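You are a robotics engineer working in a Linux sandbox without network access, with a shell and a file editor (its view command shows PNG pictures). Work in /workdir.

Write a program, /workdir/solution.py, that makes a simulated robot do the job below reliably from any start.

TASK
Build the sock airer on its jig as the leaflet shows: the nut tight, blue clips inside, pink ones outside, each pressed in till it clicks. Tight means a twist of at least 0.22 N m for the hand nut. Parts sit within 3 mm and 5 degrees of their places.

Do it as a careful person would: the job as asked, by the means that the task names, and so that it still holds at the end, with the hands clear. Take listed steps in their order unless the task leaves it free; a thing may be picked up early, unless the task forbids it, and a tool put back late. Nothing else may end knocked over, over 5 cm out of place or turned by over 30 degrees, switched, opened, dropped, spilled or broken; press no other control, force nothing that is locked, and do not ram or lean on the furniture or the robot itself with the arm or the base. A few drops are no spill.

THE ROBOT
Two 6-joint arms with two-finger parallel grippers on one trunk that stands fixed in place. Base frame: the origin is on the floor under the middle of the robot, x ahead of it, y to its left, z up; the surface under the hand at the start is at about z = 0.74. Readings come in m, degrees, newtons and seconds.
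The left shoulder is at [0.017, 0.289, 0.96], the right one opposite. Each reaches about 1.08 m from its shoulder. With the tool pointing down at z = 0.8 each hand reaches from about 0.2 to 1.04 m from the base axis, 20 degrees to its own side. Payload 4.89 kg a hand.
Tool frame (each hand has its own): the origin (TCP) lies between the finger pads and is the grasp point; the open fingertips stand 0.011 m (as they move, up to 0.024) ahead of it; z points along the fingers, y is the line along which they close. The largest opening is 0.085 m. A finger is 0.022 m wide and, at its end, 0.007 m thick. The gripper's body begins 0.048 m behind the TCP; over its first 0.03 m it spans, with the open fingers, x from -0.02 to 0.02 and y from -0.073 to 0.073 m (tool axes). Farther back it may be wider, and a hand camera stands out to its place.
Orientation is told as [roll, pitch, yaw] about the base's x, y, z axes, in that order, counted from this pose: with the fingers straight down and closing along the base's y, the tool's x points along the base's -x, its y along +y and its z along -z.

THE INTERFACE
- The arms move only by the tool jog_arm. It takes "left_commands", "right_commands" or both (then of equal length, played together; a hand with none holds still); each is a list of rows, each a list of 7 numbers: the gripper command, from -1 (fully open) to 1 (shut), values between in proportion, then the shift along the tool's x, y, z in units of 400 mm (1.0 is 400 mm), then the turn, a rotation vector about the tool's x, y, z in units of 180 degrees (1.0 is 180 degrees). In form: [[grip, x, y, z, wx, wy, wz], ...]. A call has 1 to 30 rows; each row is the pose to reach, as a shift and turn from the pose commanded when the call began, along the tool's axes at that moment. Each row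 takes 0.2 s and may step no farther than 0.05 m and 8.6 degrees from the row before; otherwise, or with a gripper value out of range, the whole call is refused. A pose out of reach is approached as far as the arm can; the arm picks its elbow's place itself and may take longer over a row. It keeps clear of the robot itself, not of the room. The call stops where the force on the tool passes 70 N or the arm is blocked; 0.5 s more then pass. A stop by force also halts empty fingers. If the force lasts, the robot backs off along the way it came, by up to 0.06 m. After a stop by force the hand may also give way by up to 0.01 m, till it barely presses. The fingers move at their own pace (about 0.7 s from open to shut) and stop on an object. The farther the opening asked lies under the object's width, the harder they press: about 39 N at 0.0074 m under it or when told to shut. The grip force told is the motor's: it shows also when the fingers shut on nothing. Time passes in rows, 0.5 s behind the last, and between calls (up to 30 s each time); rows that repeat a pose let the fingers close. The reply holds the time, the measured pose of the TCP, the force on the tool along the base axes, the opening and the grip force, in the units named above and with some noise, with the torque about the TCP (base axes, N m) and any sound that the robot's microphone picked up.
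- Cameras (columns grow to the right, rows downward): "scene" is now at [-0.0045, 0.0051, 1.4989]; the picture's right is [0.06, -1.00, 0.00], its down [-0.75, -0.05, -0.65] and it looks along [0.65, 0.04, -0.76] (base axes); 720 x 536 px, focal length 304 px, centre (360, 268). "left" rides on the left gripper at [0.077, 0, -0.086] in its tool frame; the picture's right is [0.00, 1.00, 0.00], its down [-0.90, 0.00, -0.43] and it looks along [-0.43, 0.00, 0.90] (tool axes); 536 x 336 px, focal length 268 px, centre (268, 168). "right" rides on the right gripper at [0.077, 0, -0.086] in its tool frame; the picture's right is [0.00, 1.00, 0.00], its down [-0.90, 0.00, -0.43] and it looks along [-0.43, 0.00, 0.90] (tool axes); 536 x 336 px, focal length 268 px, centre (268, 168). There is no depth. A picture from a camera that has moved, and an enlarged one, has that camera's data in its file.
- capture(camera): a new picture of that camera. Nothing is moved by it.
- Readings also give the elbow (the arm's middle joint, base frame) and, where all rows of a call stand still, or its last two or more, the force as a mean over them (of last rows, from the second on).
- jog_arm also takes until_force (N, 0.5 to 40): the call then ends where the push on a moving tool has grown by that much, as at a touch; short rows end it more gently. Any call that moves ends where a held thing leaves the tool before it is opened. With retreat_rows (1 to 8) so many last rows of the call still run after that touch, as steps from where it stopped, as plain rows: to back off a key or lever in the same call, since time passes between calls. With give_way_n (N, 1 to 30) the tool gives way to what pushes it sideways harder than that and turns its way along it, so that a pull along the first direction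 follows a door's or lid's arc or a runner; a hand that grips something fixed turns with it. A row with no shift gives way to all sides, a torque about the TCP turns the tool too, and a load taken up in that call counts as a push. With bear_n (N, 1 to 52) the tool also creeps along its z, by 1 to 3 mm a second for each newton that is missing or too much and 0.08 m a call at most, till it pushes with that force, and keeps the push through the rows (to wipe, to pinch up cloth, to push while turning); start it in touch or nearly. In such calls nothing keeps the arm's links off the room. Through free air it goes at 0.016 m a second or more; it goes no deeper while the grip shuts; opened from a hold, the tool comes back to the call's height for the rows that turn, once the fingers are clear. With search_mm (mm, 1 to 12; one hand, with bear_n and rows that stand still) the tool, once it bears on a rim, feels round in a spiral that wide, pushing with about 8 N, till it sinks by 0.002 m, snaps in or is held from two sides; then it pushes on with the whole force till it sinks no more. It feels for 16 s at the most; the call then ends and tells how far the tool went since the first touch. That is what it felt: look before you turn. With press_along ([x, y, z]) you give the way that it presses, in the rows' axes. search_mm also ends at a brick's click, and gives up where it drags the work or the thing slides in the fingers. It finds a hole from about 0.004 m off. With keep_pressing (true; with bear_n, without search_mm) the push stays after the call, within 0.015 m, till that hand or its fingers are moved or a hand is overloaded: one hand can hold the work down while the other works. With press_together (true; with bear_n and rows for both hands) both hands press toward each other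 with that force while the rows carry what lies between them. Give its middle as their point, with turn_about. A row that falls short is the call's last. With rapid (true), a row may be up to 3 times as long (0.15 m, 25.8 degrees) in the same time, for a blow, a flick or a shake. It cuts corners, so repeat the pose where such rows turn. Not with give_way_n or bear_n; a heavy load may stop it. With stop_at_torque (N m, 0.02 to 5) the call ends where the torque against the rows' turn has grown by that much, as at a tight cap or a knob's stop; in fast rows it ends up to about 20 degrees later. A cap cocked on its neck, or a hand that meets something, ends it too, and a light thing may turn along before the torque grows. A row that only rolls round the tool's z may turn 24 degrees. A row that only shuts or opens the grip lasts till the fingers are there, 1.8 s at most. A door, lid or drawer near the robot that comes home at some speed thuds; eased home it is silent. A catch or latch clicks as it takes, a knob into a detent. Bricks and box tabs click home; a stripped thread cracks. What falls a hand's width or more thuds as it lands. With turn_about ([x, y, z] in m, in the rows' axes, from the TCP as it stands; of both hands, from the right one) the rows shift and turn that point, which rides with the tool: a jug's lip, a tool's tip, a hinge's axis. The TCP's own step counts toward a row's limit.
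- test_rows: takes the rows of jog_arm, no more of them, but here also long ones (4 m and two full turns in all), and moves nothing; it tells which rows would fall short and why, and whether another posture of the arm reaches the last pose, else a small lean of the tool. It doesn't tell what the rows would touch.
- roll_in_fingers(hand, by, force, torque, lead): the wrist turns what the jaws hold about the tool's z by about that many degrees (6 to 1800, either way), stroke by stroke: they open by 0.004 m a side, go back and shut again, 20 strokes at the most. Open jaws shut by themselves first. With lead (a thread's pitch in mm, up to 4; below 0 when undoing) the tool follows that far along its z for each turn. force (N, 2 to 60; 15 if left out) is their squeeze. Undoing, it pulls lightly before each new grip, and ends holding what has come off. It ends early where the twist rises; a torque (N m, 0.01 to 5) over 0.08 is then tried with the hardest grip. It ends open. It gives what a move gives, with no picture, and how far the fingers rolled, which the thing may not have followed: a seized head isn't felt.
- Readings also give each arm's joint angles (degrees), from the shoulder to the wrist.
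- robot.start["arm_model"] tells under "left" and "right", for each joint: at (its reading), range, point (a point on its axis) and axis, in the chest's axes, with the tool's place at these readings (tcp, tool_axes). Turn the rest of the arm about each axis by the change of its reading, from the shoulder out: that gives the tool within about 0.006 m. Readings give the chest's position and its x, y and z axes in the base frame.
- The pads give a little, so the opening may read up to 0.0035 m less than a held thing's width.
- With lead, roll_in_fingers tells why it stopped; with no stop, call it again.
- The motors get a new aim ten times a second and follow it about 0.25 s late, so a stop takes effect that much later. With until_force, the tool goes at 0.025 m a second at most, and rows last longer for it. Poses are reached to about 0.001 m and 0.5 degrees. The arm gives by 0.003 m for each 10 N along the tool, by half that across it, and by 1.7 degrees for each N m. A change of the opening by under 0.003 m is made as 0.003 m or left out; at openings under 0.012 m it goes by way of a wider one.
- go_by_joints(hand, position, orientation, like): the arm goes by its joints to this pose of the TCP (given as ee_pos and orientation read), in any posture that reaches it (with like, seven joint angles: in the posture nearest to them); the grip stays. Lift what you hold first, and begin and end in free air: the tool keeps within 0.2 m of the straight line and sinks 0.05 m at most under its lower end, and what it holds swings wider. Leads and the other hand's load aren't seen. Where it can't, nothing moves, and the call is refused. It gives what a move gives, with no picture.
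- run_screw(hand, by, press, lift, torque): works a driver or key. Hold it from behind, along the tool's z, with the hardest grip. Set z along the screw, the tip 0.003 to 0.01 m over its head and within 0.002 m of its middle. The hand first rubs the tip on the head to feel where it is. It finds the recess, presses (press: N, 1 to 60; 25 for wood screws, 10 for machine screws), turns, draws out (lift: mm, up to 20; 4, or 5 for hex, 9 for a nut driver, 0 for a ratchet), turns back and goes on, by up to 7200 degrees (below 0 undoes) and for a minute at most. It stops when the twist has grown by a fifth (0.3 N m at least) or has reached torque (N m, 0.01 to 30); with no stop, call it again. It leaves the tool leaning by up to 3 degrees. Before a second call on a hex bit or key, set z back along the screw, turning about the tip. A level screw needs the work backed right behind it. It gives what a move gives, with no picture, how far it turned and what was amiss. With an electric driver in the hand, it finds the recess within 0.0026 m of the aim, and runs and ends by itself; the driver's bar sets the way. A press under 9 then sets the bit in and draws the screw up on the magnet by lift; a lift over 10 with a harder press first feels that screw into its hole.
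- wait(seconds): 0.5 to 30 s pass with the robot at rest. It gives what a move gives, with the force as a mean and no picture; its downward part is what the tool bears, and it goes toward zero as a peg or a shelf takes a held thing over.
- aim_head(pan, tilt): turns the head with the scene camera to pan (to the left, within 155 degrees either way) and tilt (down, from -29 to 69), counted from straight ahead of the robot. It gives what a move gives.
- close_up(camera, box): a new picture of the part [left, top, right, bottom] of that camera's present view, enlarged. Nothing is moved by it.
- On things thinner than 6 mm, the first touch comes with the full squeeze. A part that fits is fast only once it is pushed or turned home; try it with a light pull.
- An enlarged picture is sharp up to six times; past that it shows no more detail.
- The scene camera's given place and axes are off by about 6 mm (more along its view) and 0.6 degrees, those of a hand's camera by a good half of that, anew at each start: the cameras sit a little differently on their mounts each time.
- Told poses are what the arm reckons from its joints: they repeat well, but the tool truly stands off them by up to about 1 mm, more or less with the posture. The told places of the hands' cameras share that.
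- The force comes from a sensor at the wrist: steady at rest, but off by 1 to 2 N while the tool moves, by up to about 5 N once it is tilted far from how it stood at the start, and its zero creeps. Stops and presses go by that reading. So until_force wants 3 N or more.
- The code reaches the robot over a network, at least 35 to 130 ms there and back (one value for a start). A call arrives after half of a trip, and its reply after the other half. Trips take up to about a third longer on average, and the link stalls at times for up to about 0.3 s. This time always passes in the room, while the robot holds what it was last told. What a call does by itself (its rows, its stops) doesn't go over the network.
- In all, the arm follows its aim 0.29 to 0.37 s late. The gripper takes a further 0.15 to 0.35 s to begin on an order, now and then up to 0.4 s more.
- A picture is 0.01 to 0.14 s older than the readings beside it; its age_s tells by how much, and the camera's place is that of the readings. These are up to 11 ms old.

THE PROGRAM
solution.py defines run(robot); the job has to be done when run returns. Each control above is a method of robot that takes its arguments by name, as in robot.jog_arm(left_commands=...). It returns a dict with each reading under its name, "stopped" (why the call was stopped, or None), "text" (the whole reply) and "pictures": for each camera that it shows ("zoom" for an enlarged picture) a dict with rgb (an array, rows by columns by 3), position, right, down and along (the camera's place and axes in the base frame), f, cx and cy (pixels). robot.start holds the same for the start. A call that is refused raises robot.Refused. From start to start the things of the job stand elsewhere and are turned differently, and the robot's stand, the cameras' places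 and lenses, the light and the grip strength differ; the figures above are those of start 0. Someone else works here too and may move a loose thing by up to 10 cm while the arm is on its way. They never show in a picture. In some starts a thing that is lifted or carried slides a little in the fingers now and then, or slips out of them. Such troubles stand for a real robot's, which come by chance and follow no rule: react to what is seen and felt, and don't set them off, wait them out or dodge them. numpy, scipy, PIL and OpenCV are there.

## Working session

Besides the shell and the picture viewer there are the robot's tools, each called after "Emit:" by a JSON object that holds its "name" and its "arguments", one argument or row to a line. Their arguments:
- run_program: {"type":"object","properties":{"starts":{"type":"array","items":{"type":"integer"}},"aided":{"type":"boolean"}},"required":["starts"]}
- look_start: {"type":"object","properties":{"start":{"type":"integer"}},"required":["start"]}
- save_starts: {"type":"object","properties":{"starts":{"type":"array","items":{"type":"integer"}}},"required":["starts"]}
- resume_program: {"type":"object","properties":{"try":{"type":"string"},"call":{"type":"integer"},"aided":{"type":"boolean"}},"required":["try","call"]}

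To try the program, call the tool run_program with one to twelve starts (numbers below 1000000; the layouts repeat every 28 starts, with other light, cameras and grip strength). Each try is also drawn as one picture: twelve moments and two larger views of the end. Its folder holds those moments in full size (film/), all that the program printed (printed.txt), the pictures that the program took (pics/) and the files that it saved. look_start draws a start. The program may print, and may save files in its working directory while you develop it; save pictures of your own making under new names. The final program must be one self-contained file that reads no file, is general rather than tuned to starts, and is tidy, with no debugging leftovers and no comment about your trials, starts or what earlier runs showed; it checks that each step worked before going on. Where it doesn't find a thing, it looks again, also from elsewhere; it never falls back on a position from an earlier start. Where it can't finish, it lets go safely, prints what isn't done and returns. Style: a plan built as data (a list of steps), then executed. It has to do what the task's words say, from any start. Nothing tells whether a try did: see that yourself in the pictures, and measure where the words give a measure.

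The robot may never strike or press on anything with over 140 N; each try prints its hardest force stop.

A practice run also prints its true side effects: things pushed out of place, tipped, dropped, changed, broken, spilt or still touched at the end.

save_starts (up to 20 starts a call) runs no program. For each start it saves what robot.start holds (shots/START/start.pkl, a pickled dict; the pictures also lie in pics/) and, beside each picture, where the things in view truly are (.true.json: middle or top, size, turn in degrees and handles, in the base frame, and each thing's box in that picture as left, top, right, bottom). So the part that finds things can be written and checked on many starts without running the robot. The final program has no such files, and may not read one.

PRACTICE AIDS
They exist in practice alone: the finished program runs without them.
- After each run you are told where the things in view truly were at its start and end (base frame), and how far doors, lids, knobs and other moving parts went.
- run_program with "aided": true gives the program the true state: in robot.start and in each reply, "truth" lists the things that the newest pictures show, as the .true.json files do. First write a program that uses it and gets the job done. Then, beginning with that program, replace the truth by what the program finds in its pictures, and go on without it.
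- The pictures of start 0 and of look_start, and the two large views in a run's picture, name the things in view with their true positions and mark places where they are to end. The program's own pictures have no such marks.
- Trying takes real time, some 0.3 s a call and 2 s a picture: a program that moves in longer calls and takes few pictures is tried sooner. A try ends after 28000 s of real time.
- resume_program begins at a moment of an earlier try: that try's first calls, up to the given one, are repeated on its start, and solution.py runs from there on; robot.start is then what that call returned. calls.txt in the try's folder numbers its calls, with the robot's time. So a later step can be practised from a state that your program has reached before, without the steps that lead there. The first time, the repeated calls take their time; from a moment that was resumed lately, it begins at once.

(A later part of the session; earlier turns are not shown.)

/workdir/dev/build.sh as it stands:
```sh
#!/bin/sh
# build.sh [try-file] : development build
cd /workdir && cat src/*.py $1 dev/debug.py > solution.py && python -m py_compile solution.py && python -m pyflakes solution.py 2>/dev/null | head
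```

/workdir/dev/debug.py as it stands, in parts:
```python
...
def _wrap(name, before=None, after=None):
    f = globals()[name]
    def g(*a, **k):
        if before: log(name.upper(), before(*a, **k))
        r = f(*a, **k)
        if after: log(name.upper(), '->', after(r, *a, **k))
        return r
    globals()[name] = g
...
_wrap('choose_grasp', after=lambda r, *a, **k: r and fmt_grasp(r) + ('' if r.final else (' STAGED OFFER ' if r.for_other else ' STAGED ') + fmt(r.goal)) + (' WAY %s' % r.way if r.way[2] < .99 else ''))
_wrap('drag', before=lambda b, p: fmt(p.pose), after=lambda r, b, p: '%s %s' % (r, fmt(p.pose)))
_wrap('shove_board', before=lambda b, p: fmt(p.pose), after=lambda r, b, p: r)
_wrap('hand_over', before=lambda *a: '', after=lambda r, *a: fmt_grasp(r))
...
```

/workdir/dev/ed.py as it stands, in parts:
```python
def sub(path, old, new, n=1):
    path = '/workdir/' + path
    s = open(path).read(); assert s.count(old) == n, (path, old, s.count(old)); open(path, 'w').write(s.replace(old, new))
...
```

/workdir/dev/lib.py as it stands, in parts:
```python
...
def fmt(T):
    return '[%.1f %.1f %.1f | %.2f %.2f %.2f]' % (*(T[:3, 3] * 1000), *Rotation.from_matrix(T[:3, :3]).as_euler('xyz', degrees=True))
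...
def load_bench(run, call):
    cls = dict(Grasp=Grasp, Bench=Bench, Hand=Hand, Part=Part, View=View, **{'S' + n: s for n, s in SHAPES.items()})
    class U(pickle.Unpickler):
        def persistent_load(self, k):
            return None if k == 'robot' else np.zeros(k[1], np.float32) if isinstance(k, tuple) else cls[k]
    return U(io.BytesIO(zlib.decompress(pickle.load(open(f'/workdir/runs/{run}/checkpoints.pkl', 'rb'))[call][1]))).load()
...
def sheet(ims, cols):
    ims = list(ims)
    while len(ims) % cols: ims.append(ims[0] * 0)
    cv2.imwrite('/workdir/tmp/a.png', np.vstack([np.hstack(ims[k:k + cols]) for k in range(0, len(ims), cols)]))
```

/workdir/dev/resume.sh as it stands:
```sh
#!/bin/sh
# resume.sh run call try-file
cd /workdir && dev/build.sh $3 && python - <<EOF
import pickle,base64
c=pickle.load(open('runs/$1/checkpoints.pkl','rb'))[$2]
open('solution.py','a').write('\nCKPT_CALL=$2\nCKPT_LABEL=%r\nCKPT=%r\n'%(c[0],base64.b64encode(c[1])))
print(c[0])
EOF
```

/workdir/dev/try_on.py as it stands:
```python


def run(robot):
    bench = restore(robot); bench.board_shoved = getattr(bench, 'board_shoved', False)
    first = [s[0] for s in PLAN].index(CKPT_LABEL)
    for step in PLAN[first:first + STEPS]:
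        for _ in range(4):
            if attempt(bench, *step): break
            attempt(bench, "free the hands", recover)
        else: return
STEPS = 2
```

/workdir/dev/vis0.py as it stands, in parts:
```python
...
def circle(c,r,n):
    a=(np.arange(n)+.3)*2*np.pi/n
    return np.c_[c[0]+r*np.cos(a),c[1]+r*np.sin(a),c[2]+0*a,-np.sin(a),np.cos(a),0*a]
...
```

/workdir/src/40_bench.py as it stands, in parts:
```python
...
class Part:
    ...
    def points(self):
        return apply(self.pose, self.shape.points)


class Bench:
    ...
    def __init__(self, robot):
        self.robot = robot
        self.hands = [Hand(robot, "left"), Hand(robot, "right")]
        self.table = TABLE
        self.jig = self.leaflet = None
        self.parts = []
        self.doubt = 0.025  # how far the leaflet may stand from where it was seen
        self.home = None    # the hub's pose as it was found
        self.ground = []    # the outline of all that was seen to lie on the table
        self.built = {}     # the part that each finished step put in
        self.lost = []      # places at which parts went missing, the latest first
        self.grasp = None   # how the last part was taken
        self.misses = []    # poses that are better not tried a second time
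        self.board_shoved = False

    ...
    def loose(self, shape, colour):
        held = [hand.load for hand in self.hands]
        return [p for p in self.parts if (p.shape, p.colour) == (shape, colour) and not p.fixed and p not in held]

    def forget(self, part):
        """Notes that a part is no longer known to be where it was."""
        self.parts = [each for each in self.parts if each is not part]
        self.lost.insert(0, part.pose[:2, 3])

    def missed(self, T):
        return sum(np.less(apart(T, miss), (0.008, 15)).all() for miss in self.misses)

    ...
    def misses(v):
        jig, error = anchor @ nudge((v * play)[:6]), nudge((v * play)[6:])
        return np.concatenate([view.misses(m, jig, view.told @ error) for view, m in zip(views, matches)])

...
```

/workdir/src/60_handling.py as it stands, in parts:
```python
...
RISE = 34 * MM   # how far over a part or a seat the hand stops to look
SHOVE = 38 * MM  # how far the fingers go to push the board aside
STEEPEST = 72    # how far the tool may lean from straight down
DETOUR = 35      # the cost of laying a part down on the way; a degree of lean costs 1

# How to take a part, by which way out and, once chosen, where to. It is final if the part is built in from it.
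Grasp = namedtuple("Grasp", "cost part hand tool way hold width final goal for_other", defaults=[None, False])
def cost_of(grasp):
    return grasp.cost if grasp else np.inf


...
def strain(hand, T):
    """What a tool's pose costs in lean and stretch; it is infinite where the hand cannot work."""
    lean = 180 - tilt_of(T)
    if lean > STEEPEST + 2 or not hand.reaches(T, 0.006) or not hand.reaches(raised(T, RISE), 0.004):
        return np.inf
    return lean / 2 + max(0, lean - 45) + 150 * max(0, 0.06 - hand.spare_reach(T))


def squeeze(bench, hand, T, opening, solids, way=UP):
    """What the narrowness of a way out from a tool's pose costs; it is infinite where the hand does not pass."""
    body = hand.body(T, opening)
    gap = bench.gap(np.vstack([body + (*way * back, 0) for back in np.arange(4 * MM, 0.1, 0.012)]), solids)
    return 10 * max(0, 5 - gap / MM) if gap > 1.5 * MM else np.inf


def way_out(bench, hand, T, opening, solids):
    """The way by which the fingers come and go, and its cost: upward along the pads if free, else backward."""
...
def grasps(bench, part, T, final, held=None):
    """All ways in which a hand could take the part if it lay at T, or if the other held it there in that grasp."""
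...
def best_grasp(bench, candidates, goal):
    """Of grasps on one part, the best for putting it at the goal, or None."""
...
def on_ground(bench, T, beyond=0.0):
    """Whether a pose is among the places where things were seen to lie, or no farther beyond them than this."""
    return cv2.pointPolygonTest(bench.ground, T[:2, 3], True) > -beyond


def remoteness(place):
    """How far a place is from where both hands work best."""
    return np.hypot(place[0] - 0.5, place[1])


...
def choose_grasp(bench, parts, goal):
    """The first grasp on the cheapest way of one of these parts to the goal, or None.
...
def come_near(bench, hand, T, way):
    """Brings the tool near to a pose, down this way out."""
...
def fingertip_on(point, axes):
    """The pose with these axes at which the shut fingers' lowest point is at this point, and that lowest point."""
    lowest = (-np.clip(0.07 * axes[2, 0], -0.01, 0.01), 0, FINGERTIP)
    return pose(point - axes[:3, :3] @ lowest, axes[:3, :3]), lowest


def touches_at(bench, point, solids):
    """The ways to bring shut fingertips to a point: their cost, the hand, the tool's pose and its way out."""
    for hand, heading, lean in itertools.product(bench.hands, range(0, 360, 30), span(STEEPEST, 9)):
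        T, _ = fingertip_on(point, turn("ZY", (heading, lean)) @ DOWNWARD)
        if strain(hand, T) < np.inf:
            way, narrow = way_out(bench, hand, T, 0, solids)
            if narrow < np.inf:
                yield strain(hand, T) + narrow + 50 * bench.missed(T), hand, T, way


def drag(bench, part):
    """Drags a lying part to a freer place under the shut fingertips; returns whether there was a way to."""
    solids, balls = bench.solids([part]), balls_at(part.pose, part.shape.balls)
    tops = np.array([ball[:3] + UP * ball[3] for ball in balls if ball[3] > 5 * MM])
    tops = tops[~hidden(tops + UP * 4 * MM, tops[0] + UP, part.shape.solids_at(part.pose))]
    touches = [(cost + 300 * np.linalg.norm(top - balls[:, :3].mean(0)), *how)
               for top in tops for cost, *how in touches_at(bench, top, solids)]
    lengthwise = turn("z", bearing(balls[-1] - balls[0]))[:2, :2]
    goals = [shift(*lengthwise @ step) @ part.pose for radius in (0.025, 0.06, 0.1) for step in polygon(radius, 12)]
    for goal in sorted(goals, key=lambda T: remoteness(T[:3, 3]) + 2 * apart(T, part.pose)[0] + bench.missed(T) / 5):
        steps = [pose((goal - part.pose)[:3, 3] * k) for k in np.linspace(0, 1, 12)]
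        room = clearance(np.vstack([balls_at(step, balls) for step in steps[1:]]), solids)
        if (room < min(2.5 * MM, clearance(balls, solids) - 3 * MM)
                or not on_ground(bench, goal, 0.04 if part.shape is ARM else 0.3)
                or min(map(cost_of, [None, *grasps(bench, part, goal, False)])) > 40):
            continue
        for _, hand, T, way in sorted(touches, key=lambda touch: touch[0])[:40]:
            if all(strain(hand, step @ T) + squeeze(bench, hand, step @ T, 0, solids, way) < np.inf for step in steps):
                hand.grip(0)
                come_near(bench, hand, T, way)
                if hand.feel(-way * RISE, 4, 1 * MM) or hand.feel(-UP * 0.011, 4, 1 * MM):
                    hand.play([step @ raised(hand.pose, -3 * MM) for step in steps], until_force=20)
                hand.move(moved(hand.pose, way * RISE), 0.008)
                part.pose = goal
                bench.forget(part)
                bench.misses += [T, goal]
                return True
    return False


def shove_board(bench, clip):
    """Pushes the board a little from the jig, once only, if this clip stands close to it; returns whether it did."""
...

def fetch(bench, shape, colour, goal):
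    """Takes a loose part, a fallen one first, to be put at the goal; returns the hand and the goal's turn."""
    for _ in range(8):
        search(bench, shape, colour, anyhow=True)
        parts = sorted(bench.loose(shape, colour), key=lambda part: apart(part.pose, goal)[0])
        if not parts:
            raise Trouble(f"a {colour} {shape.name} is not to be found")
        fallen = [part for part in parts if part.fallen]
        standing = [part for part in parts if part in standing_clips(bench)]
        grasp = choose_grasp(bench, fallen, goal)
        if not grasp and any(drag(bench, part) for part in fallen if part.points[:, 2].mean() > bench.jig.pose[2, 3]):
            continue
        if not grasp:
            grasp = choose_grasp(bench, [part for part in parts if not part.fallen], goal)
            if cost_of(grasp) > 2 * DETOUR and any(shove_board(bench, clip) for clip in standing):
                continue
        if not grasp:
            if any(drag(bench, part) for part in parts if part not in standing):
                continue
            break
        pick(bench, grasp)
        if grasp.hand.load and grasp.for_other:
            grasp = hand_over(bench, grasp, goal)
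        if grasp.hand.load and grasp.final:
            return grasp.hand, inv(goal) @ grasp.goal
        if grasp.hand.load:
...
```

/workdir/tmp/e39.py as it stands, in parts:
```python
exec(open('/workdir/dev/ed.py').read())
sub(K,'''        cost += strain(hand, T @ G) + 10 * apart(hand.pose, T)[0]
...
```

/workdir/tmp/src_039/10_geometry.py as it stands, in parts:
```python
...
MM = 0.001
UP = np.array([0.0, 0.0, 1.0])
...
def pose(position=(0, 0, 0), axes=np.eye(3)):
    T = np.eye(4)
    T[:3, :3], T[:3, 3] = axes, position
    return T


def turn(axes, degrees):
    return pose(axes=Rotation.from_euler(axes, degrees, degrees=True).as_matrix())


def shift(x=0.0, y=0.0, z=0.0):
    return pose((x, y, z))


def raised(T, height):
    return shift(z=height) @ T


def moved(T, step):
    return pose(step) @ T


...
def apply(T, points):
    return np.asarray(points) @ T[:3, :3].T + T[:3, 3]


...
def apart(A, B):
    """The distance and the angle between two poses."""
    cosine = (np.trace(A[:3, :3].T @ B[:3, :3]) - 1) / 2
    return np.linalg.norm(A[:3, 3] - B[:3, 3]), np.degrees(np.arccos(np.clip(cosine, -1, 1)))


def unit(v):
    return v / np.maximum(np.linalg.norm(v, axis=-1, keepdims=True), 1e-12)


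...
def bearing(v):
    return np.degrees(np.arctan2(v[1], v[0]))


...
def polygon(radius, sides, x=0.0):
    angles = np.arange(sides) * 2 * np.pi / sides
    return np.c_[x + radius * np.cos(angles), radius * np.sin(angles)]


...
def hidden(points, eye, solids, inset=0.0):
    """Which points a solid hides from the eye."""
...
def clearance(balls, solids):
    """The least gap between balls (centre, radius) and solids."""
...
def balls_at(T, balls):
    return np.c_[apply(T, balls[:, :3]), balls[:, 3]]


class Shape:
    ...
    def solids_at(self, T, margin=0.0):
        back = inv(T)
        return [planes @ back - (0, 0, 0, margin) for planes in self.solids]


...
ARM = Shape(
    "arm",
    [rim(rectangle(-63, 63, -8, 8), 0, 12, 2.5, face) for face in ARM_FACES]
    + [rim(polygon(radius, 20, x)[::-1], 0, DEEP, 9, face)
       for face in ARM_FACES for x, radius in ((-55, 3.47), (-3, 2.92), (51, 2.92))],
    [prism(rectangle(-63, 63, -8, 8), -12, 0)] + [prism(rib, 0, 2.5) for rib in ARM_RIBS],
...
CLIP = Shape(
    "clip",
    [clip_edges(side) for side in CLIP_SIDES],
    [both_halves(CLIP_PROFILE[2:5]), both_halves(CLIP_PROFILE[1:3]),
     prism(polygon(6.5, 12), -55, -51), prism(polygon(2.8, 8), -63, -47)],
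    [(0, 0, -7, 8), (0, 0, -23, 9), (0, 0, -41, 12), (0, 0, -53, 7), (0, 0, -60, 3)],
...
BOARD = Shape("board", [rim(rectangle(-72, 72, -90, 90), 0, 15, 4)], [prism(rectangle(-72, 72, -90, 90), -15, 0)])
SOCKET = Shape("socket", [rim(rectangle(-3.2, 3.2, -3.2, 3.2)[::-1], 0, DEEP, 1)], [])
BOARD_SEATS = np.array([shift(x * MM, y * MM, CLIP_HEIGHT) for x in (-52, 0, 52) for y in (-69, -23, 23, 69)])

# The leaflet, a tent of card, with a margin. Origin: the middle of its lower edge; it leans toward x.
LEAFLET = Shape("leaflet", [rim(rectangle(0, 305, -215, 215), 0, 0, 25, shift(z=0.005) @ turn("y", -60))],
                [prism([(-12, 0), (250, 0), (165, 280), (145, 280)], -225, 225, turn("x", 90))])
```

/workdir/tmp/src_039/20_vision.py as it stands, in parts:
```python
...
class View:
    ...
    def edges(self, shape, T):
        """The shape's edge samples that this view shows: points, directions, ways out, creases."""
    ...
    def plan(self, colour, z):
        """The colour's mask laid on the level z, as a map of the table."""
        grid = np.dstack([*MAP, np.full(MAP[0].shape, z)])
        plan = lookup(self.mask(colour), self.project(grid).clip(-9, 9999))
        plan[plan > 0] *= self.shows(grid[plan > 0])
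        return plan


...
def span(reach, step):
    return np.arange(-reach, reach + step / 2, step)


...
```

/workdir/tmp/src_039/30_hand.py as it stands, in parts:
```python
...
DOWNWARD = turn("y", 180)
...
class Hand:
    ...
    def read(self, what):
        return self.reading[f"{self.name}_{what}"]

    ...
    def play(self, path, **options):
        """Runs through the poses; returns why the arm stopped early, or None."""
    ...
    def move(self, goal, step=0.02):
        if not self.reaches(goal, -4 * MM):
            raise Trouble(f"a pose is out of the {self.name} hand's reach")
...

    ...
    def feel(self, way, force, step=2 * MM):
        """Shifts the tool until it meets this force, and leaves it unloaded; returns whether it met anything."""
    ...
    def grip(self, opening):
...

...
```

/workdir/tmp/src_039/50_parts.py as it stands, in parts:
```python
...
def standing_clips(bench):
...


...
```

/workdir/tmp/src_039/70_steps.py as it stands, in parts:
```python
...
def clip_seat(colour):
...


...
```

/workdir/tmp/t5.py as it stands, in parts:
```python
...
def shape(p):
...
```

```bash
cd /workdir && for s in 97 89 104; do echo == $s; grep -n "CHECKPOINT\|SHOVE\|TROUBLE\|CHOOSE_GRASP\|DRAG\|TRUTH" runs/039_start$s/log.txt | grep -B6 -A6 -m1 "SHOVE_BOARD -> True" | cut -c1-300; done; grep -n "CHECKPOINT\|SHOVE\|TROUBLE\|CHOOSE_GRASP\|DRAG\|TRUTH\|MOUNT\|MAKE_OUT\|FIND_POSTS\|DROP" runs/039_start104/log.txt | head -120 | cut -c1-220 | grep -v "fit arm" | tail -75
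```

```text
== 97
565:CHOOSE_GRASP -> None
566:CHOOSE_GRASP -> cost 4 right blue clip at [652.1 -271.0 808.7 | 0.00 0.00 147.24] tool [652.1 -271.0 812.2 | -0.00 -0.00 -32.76] hold [-0.0 0.0 3.5 | 0.00 -0.00 180.00] rolls -34 -110 spare 0.304 0.169
588:CHECKPOINT 383 fit blue clip 6
589:CHOOSE_GRASP -> None
590:CHOOSE_GRASP -> None
591:SHOVE_BOARD [639.3 -98.7 808.7 | 0.00 0.00 147.24]
599:SHOVE_BOARD -> True
618:   TRUTH sock clip [0.664, -0.115, 0.778] -26.0 tilt 0 [0.747, 0.81]
619:CHOOSE_GRASP -> None
620:CHOOSE_GRASP -> None
621:SHOVE_BOARD [664.1 -115.8 808.7 | 0.00 0.00 -27.38]
622:SHOVE_BOARD -> False
623:TROUBLE no hand can take the blue clip to its place
== 89
950:CHOOSE_GRASP -> None
951:CHOOSE_GRASP -> cost 4 right blue clip at [694.9 -307.8 809.8 | 0.00 0.00 143.50] tool [694.9 -307.8 813.3 | -0.00 -0.00 -36.50] hold [-0.0 0.0 3.5 | 0.00 -0.00 180.00] rolls -35 -104 spare 0.270 0.106
973:CHECKPOINT 791 fit blue clip 6
974:CHOOSE_GRASP -> None
975:CHOOSE_GRASP -> cost 83 right blue clip at [693.4 -135.0 809.8 | 0.00 0.00 143.50] tool [688.8 -141.3 815.1 | -0.00 -12.00 53.50] hold [-6.6 0.0 6.8 | -12.00 -0.00 -90.00] rolls 43 46 spare 0.272 0.298 STAGED [666.1 -172.0 809.8 | 0.00 0.00 143.50]
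976:SHOVE_BOARD [693.4 -135.0 809.8 | 0.00 0.00 143.50]
984:SHOVE_BOARD -> True
1004:   TRUTH sock clip [0.717, -0.152, 0.778] -35.0 tilt 0 [0.747, 0.81]
1005:CHOOSE_GRASP -> None
1006:CHOOSE_GRASP -> None
1007:SHOVE_BOARD [716.7 -151.9 809.8 | 0.00 0.00 -35.51]
1008:SHOVE_BOARD -> False
1009:TROUBLE no hand can take the blue clip to its place
== 104
530:CHOOSE_GRASP -> None
531:CHOOSE_GRASP -> cost 4 right blue clip at [832.7 -187.7 809.2 | 0.00 -0.00 163.97] tool [832.7 -187.7 812.7 | -0.00 0.00 -16.03] hold [-0.0 0.0 3.5 | 0.00 -0.00 180.00] rolls -23 -112 spare 0.107 0.139
553:CHECKPOINT 345 fit blue clip 6
554:CHOOSE_GRASP -> None
555:CHOOSE_GRASP -> None
556:SHOVE_BOARD [770.9 -26.3 809.2 | 0.00 -0.00 163.97]
563:SHOVE_BOARD -> True
584:   TRUTH sock clip [0.797, -0.035, 0.778] -14.0 tilt 0 [0.747, 0.81]
585:CHOOSE_GRASP -> None
586:CHOOSE_GRASP -> cost 4 left blue clip at [797.9 -34.8 809.2 | 0.00 0.00 164.76] tool [797.9 -34.8 812.7 | -0.00 0.00 -15.24] hold [-0.0 0.0 3.5 | 0.00 -0.00 180.00] rolls 8 -10 spare 0.047 0.128
609:CHECKPOINT 383 fit pink clip 1
610:CHOOSE_GRASP -> None
611:CHOOSE_GRASP -> cost 7 left pink clip at [820.9 -40.7 809.2 | 0.00 -0.00 163.97] tool [820.9 -40.7 812.7 | -0.00 0.00 -16.03] hold [-0.0 0.0 3.5 | 0.00 -0.00 180.00] rolls 6 41 spare 0.024 0.131
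378:CHOOSE_GRASP -> cost 6 left blue clip at [745.7 -114.8 809.2 | 0.00 0.00 164.06] tool [745.7 -114.8 812.7 | -0.00 -0.00 -15.94] hold [-0.0 0.0 3.5 | 0.00 -0.00 180.00] rolls 13 101 spare 0.044 0.238
405:CHECKPOINT 249 fit blue clip 3
406:CHOOSE_GRASP -> None
407:CHOOSE_GRASP -> cost 7 right blue clip at [783.1 -173.3 809.2 | 0.00 0.00 164.06] tool [783.1 -173.3 812.7 | -0.00 -0.00 -15.94] hold [-0.0 0.0 3.5 | 0.00 -0.00 180.00] rolls -25 -64 spare 0.150 0.118
421:TROUBLE practice drop
422:   TRUTH sock clip [0.72, -0.091, 0.757] 87.0 tilt 111 [0.739, 0.775]
423:CHECKPOINT 262 fit blue clip 3
436:MAKE_OUT clip 406 [716.3 -90.0 757.1 | 80.28 21.03 179.89] -> [690.5 -89.6 745.3 | 110.93 -3.03 -92.76] seen 0.79
442:   TRUTH sock clip [0.72, -0.091, 0.757] 87.0 tilt 111 [0.739, 0.775]
443:CHOOSE_GRASP -> cost 82 right blue clip at [690.5 -89.6 745.3 | 110.93 -3.03 -92.76] tool [736.2 -89.6 786.6 | 3.13 -15.04 176.43] hold [-33.3 0.0 51.8 | -126.00 0.00 -90.00] rolls 162 43 spare 0.097 0.227 STAGED [48
461:CHOOSE_GRASP -> cost 88 right blue clip at [479.5 320.2 745.2 | 90.00 -0.00 -179.72] tool [479.7 280.7 765.7 | 0.00 0.00 90.28] hold [-39.5 0.0 20.5 | -90.00 0.00 -90.00] rolls 41 -0 spare 0.101 0.247 STAGED OFFER [5
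504:CHECKPOINT 317 fit blue clip 4
505:CHOOSE_GRASP -> None
506:CHOOSE_GRASP -> cost 7 right blue clip at [845.4 -143.4 809.2 | 0.00 -0.00 163.97] tool [845.4 -143.4 812.7 | -0.00 0.00 -16.03] hold [-0.0 0.0 3.5 | 0.00 -0.00 180.00] rolls -26 3 spare 0.081 0.170
529:CHECKPOINT 331 fit blue clip 5
530:CHOOSE_GRASP -> None
531:CHOOSE_GRASP -> cost 4 right blue clip at [832.7 -187.7 809.2 | 0.00 -0.00 163.97] tool [832.7 -187.7 812.7 | -0.00 0.00 -16.03] hold [-0.0 0.0 3.5 | 0.00 -0.00 180.00] rolls -23 -112 spare 0.107 0.139
553:CHECKPOINT 345 fit blue clip 6
554:CHOOSE_GRASP -> None
555:CHOOSE_GRASP -> None
556:SHOVE_BOARD [770.9 -26.3 809.2 | 0.00 -0.00 163.97]
563:SHOVE_BOARD -> True
578:MAKE_OUT clip 115 [797.1 -34.1 792.1 | 82.43 87.92 9.07] -> [797.9 -34.8 808.8 | 0.40 0.08 164.76] seen 0.70
584:   TRUTH sock clip [0.797, -0.035, 0.778] -14.0 tilt 0 [0.747, 0.81]
585:CHOOSE_GRASP -> None
586:CHOOSE_GRASP -> cost 4 left blue clip at [797.9 -34.8 809.2 | 0.00 0.00 164.76] tool [797.9 -34.8 812.7 | -0.00 0.00 -15.24] hold [-0.0 0.0 3.5 | 0.00 -0.00 180.00] rolls 8 -10 spare 0.047 0.128
609:CHECKPOINT 383 fit pink clip 1
610:CHOOSE_GRASP -> None
611:CHOOSE_GRASP -> cost 7 left pink clip at [820.9 -40.7 809.2 | 0.00 -0.00 163.97] tool [820.9 -40.7 812.7 | -0.00 0.00 -16.03] hold [-0.0 0.0 3.5 | 0.00 -0.00 180.00] rolls 6 41 spare 0.024 0.131
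628:MAKE_OUT clip 443 [887.5 -100.2 774.1 | 94.27 -76.89 -120.87] -> [886.3 -103.8 809.2 | 0.20 -0.16 -13.53] seen 0.82
634:   TRUTH sock clip [0.887, -0.105, 0.778] -14.0 tilt 0 [0.747, 0.81]
635:CHOOSE_GRASP -> None
636:CHOOSE_GRASP -> cost 14 left pink clip at [732.8 -158.9 809.2 | 0.00 -0.00 163.97] tool [732.8 -158.9 812.7 | -0.00 0.00 -16.03] hold [-0.0 0.0 3.5 | 0.00 -0.00 180.00] rolls 16 41 spare 0.026 0.131
653:MAKE_OUT clip 270 [887.5 -103.5 783.2 | 117.01 87.37 9.76] -> [886.5 -103.5 809.4 | -0.28 0.00 166.46] seen 0.89
659:   TRUTH sock clip [0.887, -0.105, 0.778] -14.0 tilt 0 [0.747, 0.81]
660:CHOOSE_GRASP -> None
661:CHOOSE_GRASP -> cost 19 right pink clip at [848.4 -48.1 809.2 | 0.00 -0.00 165.92] tool [844.6 -47.1 814.5 | -0.00 -12.00 -14.08] hold [-2.7 -0.0 5.9 | 0.00 -12.00 180.00] rolls -32 2 spare 0.084 0.021
674:TROUBLE practice drop
675:   TRUTH sock clip [0.829, 0.07, 0.746] -1.0 tilt 91 [0.739, 0.753]
676:CHECKPOINT 429 fit pink clip 1
691:MAKE_OUT clip 576 [829.0 71.8 754.2 | -84.45 -0.94 91.04] -> [827.9 100.0 746.6 | -101.47 20.94 -3.63] seen 0.62
697:   TRUTH sock clip [0.829, 0.07, 0.746] -1.0 tilt 91 [0.739, 0.753]
698:CHOOSE_GRASP -> None
699:CHOOSE_GRASP -> cost 15 left pink clip at [763.3 -168.3 809.2 | -0.00 0.00 166.00] tool [761.5 -167.8 813.7 | 0.00 -6.00 -14.00] hold [-1.5 -0.0 4.7 | 0.00 -6.00 180.00] rolls 18 43 spare 0.022 0.149
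721:CHECKPOINT 459 fit pink clip 2
722:CHOOSE_GRASP -> None
723:CHOOSE_GRASP -> cost 17 left pink clip at [836.0 -91.6 809.2 | -0.00 0.00 166.00] tool [834.2 -91.1 813.7 | 0.00 -6.00 -14.00] hold [-1.5 -0.0 4.7 | 0.00 -6.00 180.00] rolls 11 99 spare 0.010 0.247
773:CHECKPOINT 495 fit pink clip 3
774:CHOOSE_GRASP -> None
775:CHOOSE_GRASP -> cost 8 right pink clip at [824.9 -136.2 809.2 | -0.00 0.00 166.00] tool [824.9 -136.2 812.7 | 0.00 -0.00 -14.00] hold [-0.0 0.0 3.5 | 0.00 -0.00 180.00] rolls -25 -67 spare 0.098 0.132
799:CHECKPOINT 513 fit pink clip 4
800:CHOOSE_GRASP -> None
801:CHOOSE_GRASP -> cost 9 right pink clip at [885.4 -102.3 809.2 | -0.00 0.00 166.54] tool [885.4 -102.3 812.7 | 0.00 -0.00 -13.46] hold [-0.0 0.0 3.5 | 0.00 -0.00 180.00] rolls -26 2 spare 0.029 0.222
812:TROUBLE stopped in row 5 (right hand): the held thing left the tool; the commanded pose is now the measured one
813:   TRUTH sock clip [0.829, 0.07, 0.746] -1.0 tilt 91 [0.739, 0.753]
814:CHECKPOINT 523 fit pink clip 4
827:MAKE_OUT clip 305 [886.5 -104.5 783.2 | 72.76 88.27 165.51] -> [886.6 -104.4 809.3 | 0.29 -0.02 -11.42] seen 0.92
833:   TRUTH sock clip [0.887, -0.105, 0.778] -13.0 tilt 0 [0.747, 0.81]
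834:CHOOSE_GRASP -> None
835:CHOOSE_GRASP -> cost 13 right pink clip at [897.6 -59.5 809.2 | -0.00 0.00 166.00] tool [895.8 -59.1 813.7 | 0.00 -6.00 -14.00] hold [-1.5 -0.0 4.7 | 0.00 -6.00 180.00] rolls -30 3 spare 0.024 0.251
846:TROUBLE stopped in row 8 (right hand): the held thing left the tool; the commanded pose is now the measured one
847:   TRUTH sock clip [0.829, 0.07, 0.746] -1.0 tilt 91 [0.739, 0.753]
848:CHECKPOINT 546 fit pink clip 4
861:MAKE_OUT clip 446 [846.9 -119.5 766.6 | 83.04 -4.41 44.46] -> [826.4 -139.6 760.0 | 178.61 84.22 43.42] seen 0.87
867:CHOOSE_GRASP -> cost 51 right pink clip at [826.4 -139.6 760.0 | 178.61 84.22 43.42] tool [854.1 -112.0 785.0 | 0.14 -0.22 -135.19] hold [-39.0 0.0 25.1 | 180.00 84.00 180.00] rolls -147 -2 spare 0.064 0.264 STAGED O
923:CHECKPOINT 606 fit pink clip 5
924:CHOOSE_GRASP -> None
925:CHOOSE_GRASP -> cost 13 right pink clip at [886.6 -104.4 809.2 | 0.00 0.00 -11.42] tool [886.6 -104.4 812.7 | 0.00 -0.00 168.58] hold [-0.0 0.0 3.5 | 0.00 -0.00 180.00] rolls 156 71 spare 0.029 0.167
948:CHECKPOINT 624 fit pink clip 6
949:CHOOSE_GRASP -> None
950:CHOOSE_GRASP -> None
951:DRAG [827.9 100.0 746.6 | -101.47 20.94 -3.63]
952:DRAG -> False [827.9 100.0 746.6 | -101.47 20.94 -3.63]
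953:TROUBLE no hand can take the pink clip to its place
954:   TRUTH sock clip [0.829, 0.07, 0.746] -1.0 tilt 91 [0.739, 0.753]
```

```bash
cd /workdir && ls runs/039_start104/ runs/039_start104/film | head -40; cat > dev/plan.py <<'EOF'
# top view of a bench: plan(b) -> image
def plan_img(b, centre=None, half=0.33, px=660, extra=()):
    c = b.jig.pose[:2, 3] if centre is None else np.array(centre)
    im = np.full((px, px, 3), 255, np.uint8)
    def P(p): p = np.atleast_2d(p); return np.c_[(c[1] - p[:, 1]) / half * px / 2 + px / 2, (c[0] - p[:, 0]) / half * px / 2 + px / 2]
    col = dict(green=(0, 160, 0), blue=(255, 0, 0), pink=(200, 0, 255), yellow=(0, 200, 230), wood=(60, 120, 160))
    cv2.polylines(im, [P(b.jig.pose[:2, 3] + polygon(0.144, 60)).astype(np.int32)], True, (0, 0, 0))
    if b.leaflet is not None:
        for u in P(apply(b.leaflet, LEAFLET.edges[:, :3])): cv2.circle(im, tuple(u.astype(int)), 1, (100, 100, 100), -1)
    if len(b.ground): cv2.polylines(im, [P(np.array(b.ground)).astype(np.int32)], True, (200, 200, 200))
    for p in b.parts:
        for u in P(apply(p.pose, p.shape.edges[:, :3])): cv2.circle(im, tuple(u.astype(int)), 1, col.get(p.colour, (0, 0, 0)), -1)
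    for pts, cl in extra:
        for u in P(pts): cv2.circle(im, tuple(u.astype(int)), 3, cl, -1)
    return im
EOF
cat > tmp/t40.py <<'EOF'
exec(open('/workdir/dev/lib.py').read()); exec(open('/workdir/dev/plan.py').read())
ims=[]
for run,call in (('039_start97',383),('039_start89',791),('039_start104',345),('039_start104',624)):
    b=load_bench(run,call); print(run, fmt(b.jig.pose), [fmt(p.pose) for p in b.loose(BOARD,'wood')])
    ims.append(plan_img(b, px=560, half=0.38))
sheet(ims,2)
EOF
python tmp/t40.py
```

```text
runs/039_start104/:
calls.txt
checkpoints.pkl
film
film.png
fits.pkl
log.txt
pics
printed.txt
solution.py

runs/039_start104/film:
00_0s.png
01_51s.png
02_92s.png
03_135s.png
04_226s.png
05_320s.png
06_644s.png
07_846s.png
08_1052s.png
09_1297s.png
10_1522s.png
11_1720s.png
039_start97 [674.4 50.3 816.7 | 0.00 0.00 30.32] ['[645.7 -184.9 753.7 | 0.00 0.00 147.24]']
039_start89 [775.5 -0.5 817.8 | 0.00 -0.00 29.63] ['[694.2 -221.4 754.8 | 0.00 0.00 143.50]']
039_start104 [675.2 100.1 817.2 | 0.00 0.00 30.30] ['[801.8 -107.0 754.2 | 0.00 -0.00 163.97]']
039_start104 [675.2 100.1 817.2 | 0.00 0.00 30.30] ['[830.5 -113.9 754.2 | -0.00 0.00 166.00]']
```

View /workdir/tmp/a.png

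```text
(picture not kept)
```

```bash
cd /workdir && cat dev/ed.py && cat > tmp/e40.py <<'EOF'
exec(open('/workdir/dev/ed.py').read())
s=open(K).read()
a=s.index('def drag(bench, part):'); b=s.index('def fetch(bench')
new='''def drag(bench, touches, step, solids):
    """Drags a thing by this step under the shut fingertips; returns whether one of the touches had room for that."""
    steps = [pose(step * k) for k in np.linspace(0, 1, 12)]
    for _, hand, T, way in sorted(touches, key=lambda touch: touch[0])[:40]:
        if all(strain(hand, step @ T) + squeeze(bench, hand, step @ T, 0, solids, way) < np.inf for step in steps):
            bench.misses.append(T)
            hand.grip(0)
            come_near(bench, hand, T, way)
            if hand.feel(-way * RISE, 4, 1 * MM) or hand.feel(-UP * 0.011, 4, 1 * MM):
                hand.play([step @ raised(hand.pose, -3 * MM) for step in steps], until_force=20)
            hand.move(moved(hand.pose, way * RISE), 0.008)
            return True
    return False


def drag_free(bench, part):
    """Drags a lying part to a freer place; returns whether there was a way to."""
    solids, balls = bench.solids([part]), balls_at(part.pose, part.shape.balls)
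    tops = np.array([ball[:3] + UP * ball[3] for ball in balls if ball[3] > 5 * MM])
    tops = tops[~hidden(tops + UP * 4 * MM, tops[0] + UP, part.shape.solids_at(part.pose))]
    touches = list(touches_at(bench, tops, solids))
    lengthwise = turn("z", bearing(balls[-1] - balls[0]))[:2, :2]
    goals = [shift(*lengthwise @ step) @ part.pose for radius in (0.025, 0.06, 0.1) for step in polygon(radius, 12)]
    for goal in sorted(goals, key=lambda T: remoteness(T[:3, 3]) + 2 * apart(T, part.pose)[0] + bench.missed(T) / 5):
        step = (goal - part.pose)[:3, 3]
        room = clearance(np.vstack([balls_at(pose(step * k), balls) for k in np.linspace(0, 1, 12)[1:]]), solids)
        if (room >= min(2.5 * MM, clearance(balls, solids) - 3 * MM)
                and on_ground(bench, goal, 0.04 if part.shape is ARM else 0.3)
                and any(grasp.cost <= 40 for grasp in grasps(bench, part, goal, False))
                and drag(bench, touches, step, solids)):
            part.pose = goal
            bench.forget(part)
            bench.misses.append(goal)
            return True
    return False


def drag_board(bench, clip):
    """Drags the board a little from the jig, once only, if this clip stands close to it; returns whether it did."""
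    away, boards = (clip.pose - bench.jig.pose)[:3, 3] * (1, 1, 0), bench.loose(BOARD, "wood")
    if bench.board_dragged or np.linalg.norm(away) > 0.18 or not boards:
        return False
    riders, step = boards + standing_clips(bench), unit(away) * BOARD_SHIFT
    touches = touches_at(bench, apply(boards[0].pose, BOARD_GAPS), bench.solids(boards))
    if drag(bench, touches, step, bench.solids(riders)):
        bench.board_dragged = True
        for part in riders:
            part.pose = moved(part.pose, step)
    return bench.board_dragged


'''
s=s[:a]+new+s[b:]
a=s.index('def touches_at('); b=s.index('def drag(bench')
s=s[:a]+'''def touches_at(bench, points, solids):
    """The ways to bring shut fingertips to one of the points: their cost, the hand, the tool's pose and its way out."""
    for point, hand, heading, lean in itertools.product(points, bench.hands, range(0, 360, 30), span(STEEPEST, 9)):
        T, _ = fingertip_on(point, turn("ZY", (heading, lean)) @ DOWNWARD)
        cost = strain(hand, T) + 300 * np.linalg.norm(point - points.mean(0))
        if cost < np.inf:
            way, narrow = way_out(bench, hand, T, 0, solids)
            if narrow < np.inf:
                yield cost + narrow + 50 * bench.missed(T), hand, T, way


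'''+s[b:]
s=s.replace('SHOVE = 38 * MM  # how far the fingers go to push the board aside\n','')
s=s.replace('''DETOUR = 35      # the cost of laying a part down on the way; a degree of lean costs 1
''','''DETOUR = 35      # the cost of laying a part down on the way; a degree of lean costs 1
BOARD_SHIFT = 30 * MM  # well under the 5 cm by which a thing may end out of place
''')
s=s.replace('any(drag(bench, part) for part in fallen if part.points[:, 2].mean() > bench.jig.pose[2, 3])','any(drag_free(bench, part) for part in on_jig)')
s=s.replace('''        standing = [part for part in parts if part in standing_clips(bench)]
''','''        on_jig = [part for part in fallen if part.points[:, 2].mean() > bench.jig.pose[2, 3]]
        standing = [part for part in parts if part in standing_clips(bench)]
''')
s=s.replace('any(drag(bench, part) for part in parts','any(drag_free(bench, part) for part in parts').replace('shove_board(bench, clip) for','drag_board(bench, clip) for')
open(K,'w').write(s)
sub(B,'self.board_shoved = False','self.board_dragged = False')
sub(G,'''for y in (-69, -23, 23, 69)])
''','''for y in (-69, -23, 23, 69)])
BOARD_GAPS = np.array(list(itertools.product((-26, 26), (-46, 0, 46), [0]))) * MM  # points between the seats
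''')
d=open('/workdir/dev/debug.py').read().replace("_wrap('drag',","_wrap('drag_free',").replace("_wrap('shove_board',","_wrap('drag_board',"); open('/workdir/dev/debug.py','w').write(d)
d=open('/workdir/dev/try_on.py').read().replace("board_shoved","board_dragged"); open('/workdir/dev/try_on.py','w').write(d)
EOF
python tmp/e40.py && cat > tmp/t41.py <<'EOF'
exec(open('/workdir/dev/lib.py').read()); exec(open('/workdir/dev/plan.py').read())
import time
def drag(bench,touches,step,solids):
    steps = [pose(step * k) for k in np.linspace(0, 1, 12)]
    for c, hand, T, way in sorted(touches, key=lambda touch: touch[0])[:40]:
        if all(strain(hand, step @ T) + squeeze(bench, hand, step @ T, 0, solids, way) < np.inf for step in steps):
            print('  touch',round(c),hand.name,fmt(T@DOWNWARD),way,step); return True
    return False
for run,call in (('039_start97',383),('039_start89',791),('039_start104',345)):
    b=load_bench(run,call); b.board_dragged=False
    clip=b.loose(CLIP,'blue')[0]; t=time.time()
    print(run, drag_board(b,clip), time.time()-t, np.linalg.norm((clip.pose-b.jig.pose)[:2,3]))
    g=choose_grasp(b,[clip],b.built['arm',5].pose@clip_seat('blue')); print('  blue',g and (round(g.cost),g.final,g.hand.name))
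    for p in b.loose(CLIP,'pink'):
        print('  pink',fmt(p.pose),[round(min(999,cost_of(best_grasp(b,grasps(b,p,p.pose,True),b.built['arm',k].pose@clip_seat('pink'))))) for k in range(6)])
EOF
python tmp/t41.py
```

```text
def sub(path, old, new, n=1):
    path = '/workdir/' + path
    s = open(path).read(); assert s.count(old) == n, (path, old, s.count(old)); open(path, 'w').write(s.replace(old, new))
def between(path, a, b, new):
    path = '/workdir/' + path
    s = open(path).read(); assert s.count(a) == 1, (a, s.count(a)); i = s.index(a); j = len(s) if b is None else s.index(b, i + 1)
    open(path, 'w').write(s[:i] + new + s[j:])
G, V, H, B, P, K, S = ['src/' + n for n in ('10_geometry.py', '20_vision.py', '30_hand.py', '40_bench.py', '50_parts.py', '60_handling.py', '70_steps.py')]
  touch 12 right [618.6 -167.8 779.5 | 0.00 -9.00 150.00] [-0. -0.  1.] [-0.007 -0.029 -0.   ]
039_start97 True 13.924992799758911 0.18312919212684206
  blue (2, True, 'right')
  pink [719.9 -184.2 808.7 | 0.00 0.00 147.24] [14, 5, 2, 2, 3, 2]
  pink [695.0 -222.9 808.7 | 0.00 0.00 147.24] [14, 6, 3, 3, 3, 2]
  pink [676.1 -156.0 808.7 | 0.00 0.00 147.24] [9, 5, 2, 2, 2, 2]
  pink [651.3 -194.7 808.7 | 0.00 0.00 147.24] [9, 6, 2, 2, 3, 2]
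  pink [626.4 -233.4 808.7 | 0.00 0.00 147.24] [11, 6, 3, 3, 3, 2]
  pink [557.7 -244.0 808.7 | 0.00 0.00 147.24] [9, 6, 3, 3, 3, 3]
  touch 12 right [668.1 -202.9 780.6 | 0.00 -9.00 150.00] [-0. -0.  1.] [-0.016 -0.026 -0.   ]
039_start89 True 11.656590700149536 0.18757894898986927
  blue (6, True, 'right')
  pink [761.4 -222.5 809.8 | 0.00 0.00 143.50] [26, 15, 2, 2, 2, 15]
  pink [734.1 -259.5 809.8 | 0.00 0.00 143.50] [26, 15, 2, 3, 3, 15]
  pink [719.6 -191.6 809.8 | 0.00 0.00 143.50] [24, 15, 2, 2, 2, 14]
  pink [692.3 -228.6 809.8 | 0.00 0.00 143.50] [26, 15, 2, 3, 3, 15]
  pink [664.9 -265.5 809.8 | 0.00 0.00 143.50] [27, 16, 3, 3, 3, 15]
  pink [595.7 -271.6 809.8 | 0.00 0.00 143.50] [22, 13, 3, 3, 3, 16]
  touch 16 right [764.1 -144.0 778.7 | 0.00 -0.00 0.00] [0. 0. 1.] [ 0.018 -0.024 -0.   ]
039_start104 True 10.80284309387207 0.1885396798785343
  blue (2, True, 'right')
  pink [888.9 -78.9 809.2 | 0.00 -0.00 163.97] [21, 18, 9, 9, 10, 13]
  pink [876.2 -123.2 809.2 | 0.00 -0.00 163.97] [21, 15, 5, 5, 6, 9]
  pink [839.0 -64.6 809.2 | 0.00 -0.00 163.97] [20, 14, 3, 3, 3, 6]
  pink [826.3 -108.8 809.2 | 0.00 -0.00 163.97] [20, 14, 3, 3, 3, 6]
  pink [813.6 -153.0 809.2 | 0.00 -0.00 163.97] [21, 14, 3, 3, 3, 6]
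  pink [750.9 -182.9 809.2 | 0.00 -0.00 163.97] [21, 14, 3, 3, 3, 6]
```

```bash
cd /workdir && dev/resume.sh 039_start97 383 dev/try_on.py
```

```text
fit blue clip 6
```

Emit:
{"name": "resume_program", "arguments": {
  "try": "039_start97",
  "call": 383,
  "aided": true
}}

```text
start 97: the program ran to its end; ended at 1028 s after 41 calls; force stops 0; side effects: none; picture: runs/040_start97/film.png
truly, at the start (base frame, m): airer arm middle [0.523, 0.227, 0.747], turned 114.0 degrees; airer arm middle [0.665, 0.302, 0.747], turned 6.0 degrees; airer arm middle [0.697, 0.405, 0.747], turned 147.0 degrees; airer arm middle [0.804, 0.347, 0.747], turned -71.0 degrees; airer arm middle [0.752, 0.489, 0.747], turned 3.0 degrees; airer arm middle [0.488, 0.521, 0.747], turned 9.0 degrees; sock clip middle [0.652, -0.271, 0.778], turned -33.0 degrees; sock clip middle [0.608, -0.243, 0.778], turned -33.0 degrees; sock clip middle [0.59, -0.176, 0.778], turned -33.0 degrees; sock clip middle [0.677, -0.232, 0.778], turned -33.0 degrees; sock clip middle [0.639, -0.099, 0.779], turned -33.0 degrees; sock clip middle [0.614, -0.137, 0.778], turned -33.0 degrees; sock clip middle [0.683, -0.126, 0.778], turned -33.0 degrees; sock clip middle [0.633, -0.204, 0.778], turned -33.0 degrees; sock clip middle [0.702, -0.193, 0.778], turned -33.0 degrees; sock clip middle [0.658, -0.165, 0.778], turned -33.0 degrees
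truly, at the end (base frame, m): airer arm middle [0.675, 0.131, 0.825], turned 91.0 degrees; airer arm middle [0.745, 0.092, 0.825], turned 31.0 degrees; airer arm middle [0.605, 0.09, 0.825], turned 151.0 degrees; airer arm middle [0.606, 0.008, 0.825], turned -148.0 degrees; airer arm middle [0.677, -0.031, 0.825], turned -88.0 degrees; airer arm middle [0.746, 0.011, 0.825], turned -28.0 degrees; sock clip middle [0.677, -0.028, 0.854], turned -88.0 degrees; sock clip middle [0.609, 0.01, 0.854], turned 32.0 degrees; sock clip middle [0.675, 0.128, 0.854], turned -89.0 degrees; sock clip middle [0.607, 0.088, 0.854], turned -29.0 degrees; sock clip middle [0.744, 0.012, 0.854], turned -28.0 degrees; sock clip middle [0.743, 0.09, 0.854], turned 32.0 degrees; sock clip middle [0.789, 0.119, 0.854], turned 31.0 degrees; sock clip middle [0.628, -0.232, 0.778], turned -32.0 degrees; sock clip middle [0.696, -0.22, 0.778], turned -32.0 degrees; sock clip middle [0.652, -0.193, 0.778], turned -32.0 degrees
```

```bash
cd /workdir && head -30 runs/040_start97/log.txt | cut -c1-240
```

```text
CHECKPOINT 384 fit blue clip 6
CHOOSE_GRASP -> None
CHOOSE_GRASP -> None
DRAG_BOARD [639.3 -98.7 808.7 | 0.00 0.00 147.24]
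    t932.4 r 2  [0.6766, -0.0292, 0.921] [0.0, 0.3, -88.3] F [-0.3, 0.5, 0.0] w 0.0 31.9 
    t941.8 r 39  [0.6179, -0.1673, 0.8137] [0.0, -8.9, 149.8] F [-0.4, 0.2, 0.8] w 0.0 32.7 
    t948.5 r 30 {'until_force': 4} [0.6179, -0.167, 0.7797] [0.0, -8.9, 149.8] F [-0.5, 0.7, 1.3] w 0.0 32.4 
    t949.8 r 11 {'until_force': 4} [0.6179, -0.167, 0.7796] [0.0, -8.9, 149.8] F [-0.6, 0.7, 1.4] w 0.0 32.1 stopped in row 4 (right hand): touch
    t952.9 r 12 {'until_force': 20} [0.6121, -0.1956, 0.7793] [-0.3, -8.8, 149.9] F [0.5, 3.8, 6.9] w 0.0 30.0 
    t954.6 r 5  [0.611, -0.197, 0.8103] [0.0, -8.9, 149.8] F [0.3, 0.4, 0.0] w 0.0 32.3 
DRAG_BOARD -> True
CHOOSE_GRASP -> None
CHOOSE_GRASP -> cost 1 right blue clip at [632.4 -127.9 808.7 | 0.00 0.00 147.24] tool [632.4 -127.9 812.2 | -0.00 -0.00 -32.76] hold [-0.0 0.0 3.5 | 0.00 -0.00 180.00] rolls -48 -51 spare 0.272 0.092
    t956.4 r 2  [0.611, -0.197, 0.8104] [0.0, -8.9, 149.8] F [0.3, 0.8, -0.2] w 0.024 0.0 
    t963.2 r 30  [0.6325, -0.1276, 0.8459] [-0.1, 0.1, -32.6] F [-0.9, 0.4, 0.1] w 0.024 0.1 
  fit 1 clip blue [632.2 -127.1 808.7 | 0.00 -0.00 148.69] seen 1.00 of 152 f 1120
    settle x1 [0.6326, -0.1266, 0.8464] [-0.5, -0.2, -31.1] key err [0.38 0.24 0.2 ] ang 0.57
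    t967.3 r 12 {'until_force': 5} [0.6327, -0.1265, 0.8117] [-0.5, -0.2, -31.1] F [-0.7, 1.1, 0.5] w 0.024 0.1 
    t969.0 r 2  [0.6327, -0.1265, 0.8118] [-0.5, -0.2, -31.1] F [-0.3, 0.9, 0.4] w 0.0121 39.8 
    t970.5 r 4 {'until_force': 15} [0.6328, -0.1266, 0.8278] [-0.5, -0.2, -31.1] F [-1.0, 0.2, 0.0] w 0.0121 40.0 
PICK -> [0.2 0.0 3.1 | 0.00 -0.00 180.00] key [ 0.16  0.   66.11]
LOOKOUT -> [0. 0. 0.]
    t975.0 r 18  [0.7423, 0.0118, 0.921] [0.0, -0.2, -28.0] F [0.0, 0.6, 0.1] w 0.0121 40.1 
  fit 2 clip None [742.1 11.8 918.0 | 0.12 0.12 152.01] seen 1.00 of 83 f 627
  fit 3 clip None [742.1 11.8 918.0 | 0.12 0.12 152.01] seen 1.00 of 83 f 627
MEASURE_HOLD -> [0.2 -0.1 3.0 | -0.12 -0.08 179.99] key [ 0.3  -0.27 66.  ]
  fit 4 arm green [745.9 10.1 828.7 | -0.00 0.00 -28.47] seen 1.00 of 50 f 627
    settle x1 [0.7435, 0.0115, 0.9008] [0.0, -0.2, -28.5] key err [ 0.06 -0.23  1.1 ] ang 0.17
LINE_UP -> in seat frame [-0.0 0.0 14.1 | 0.12 0.12 -0.02] key err [-0.16  0.17 14.1 ]
    t981.2 r 30 {'until_force': 4} [0.7436, 0.0117, 0.888] [0.0, -0.2, -28.5] F [0.2, -0.2, 1.0] w 0.0121 40.3 stopped in row 21 (right hand): touch
```

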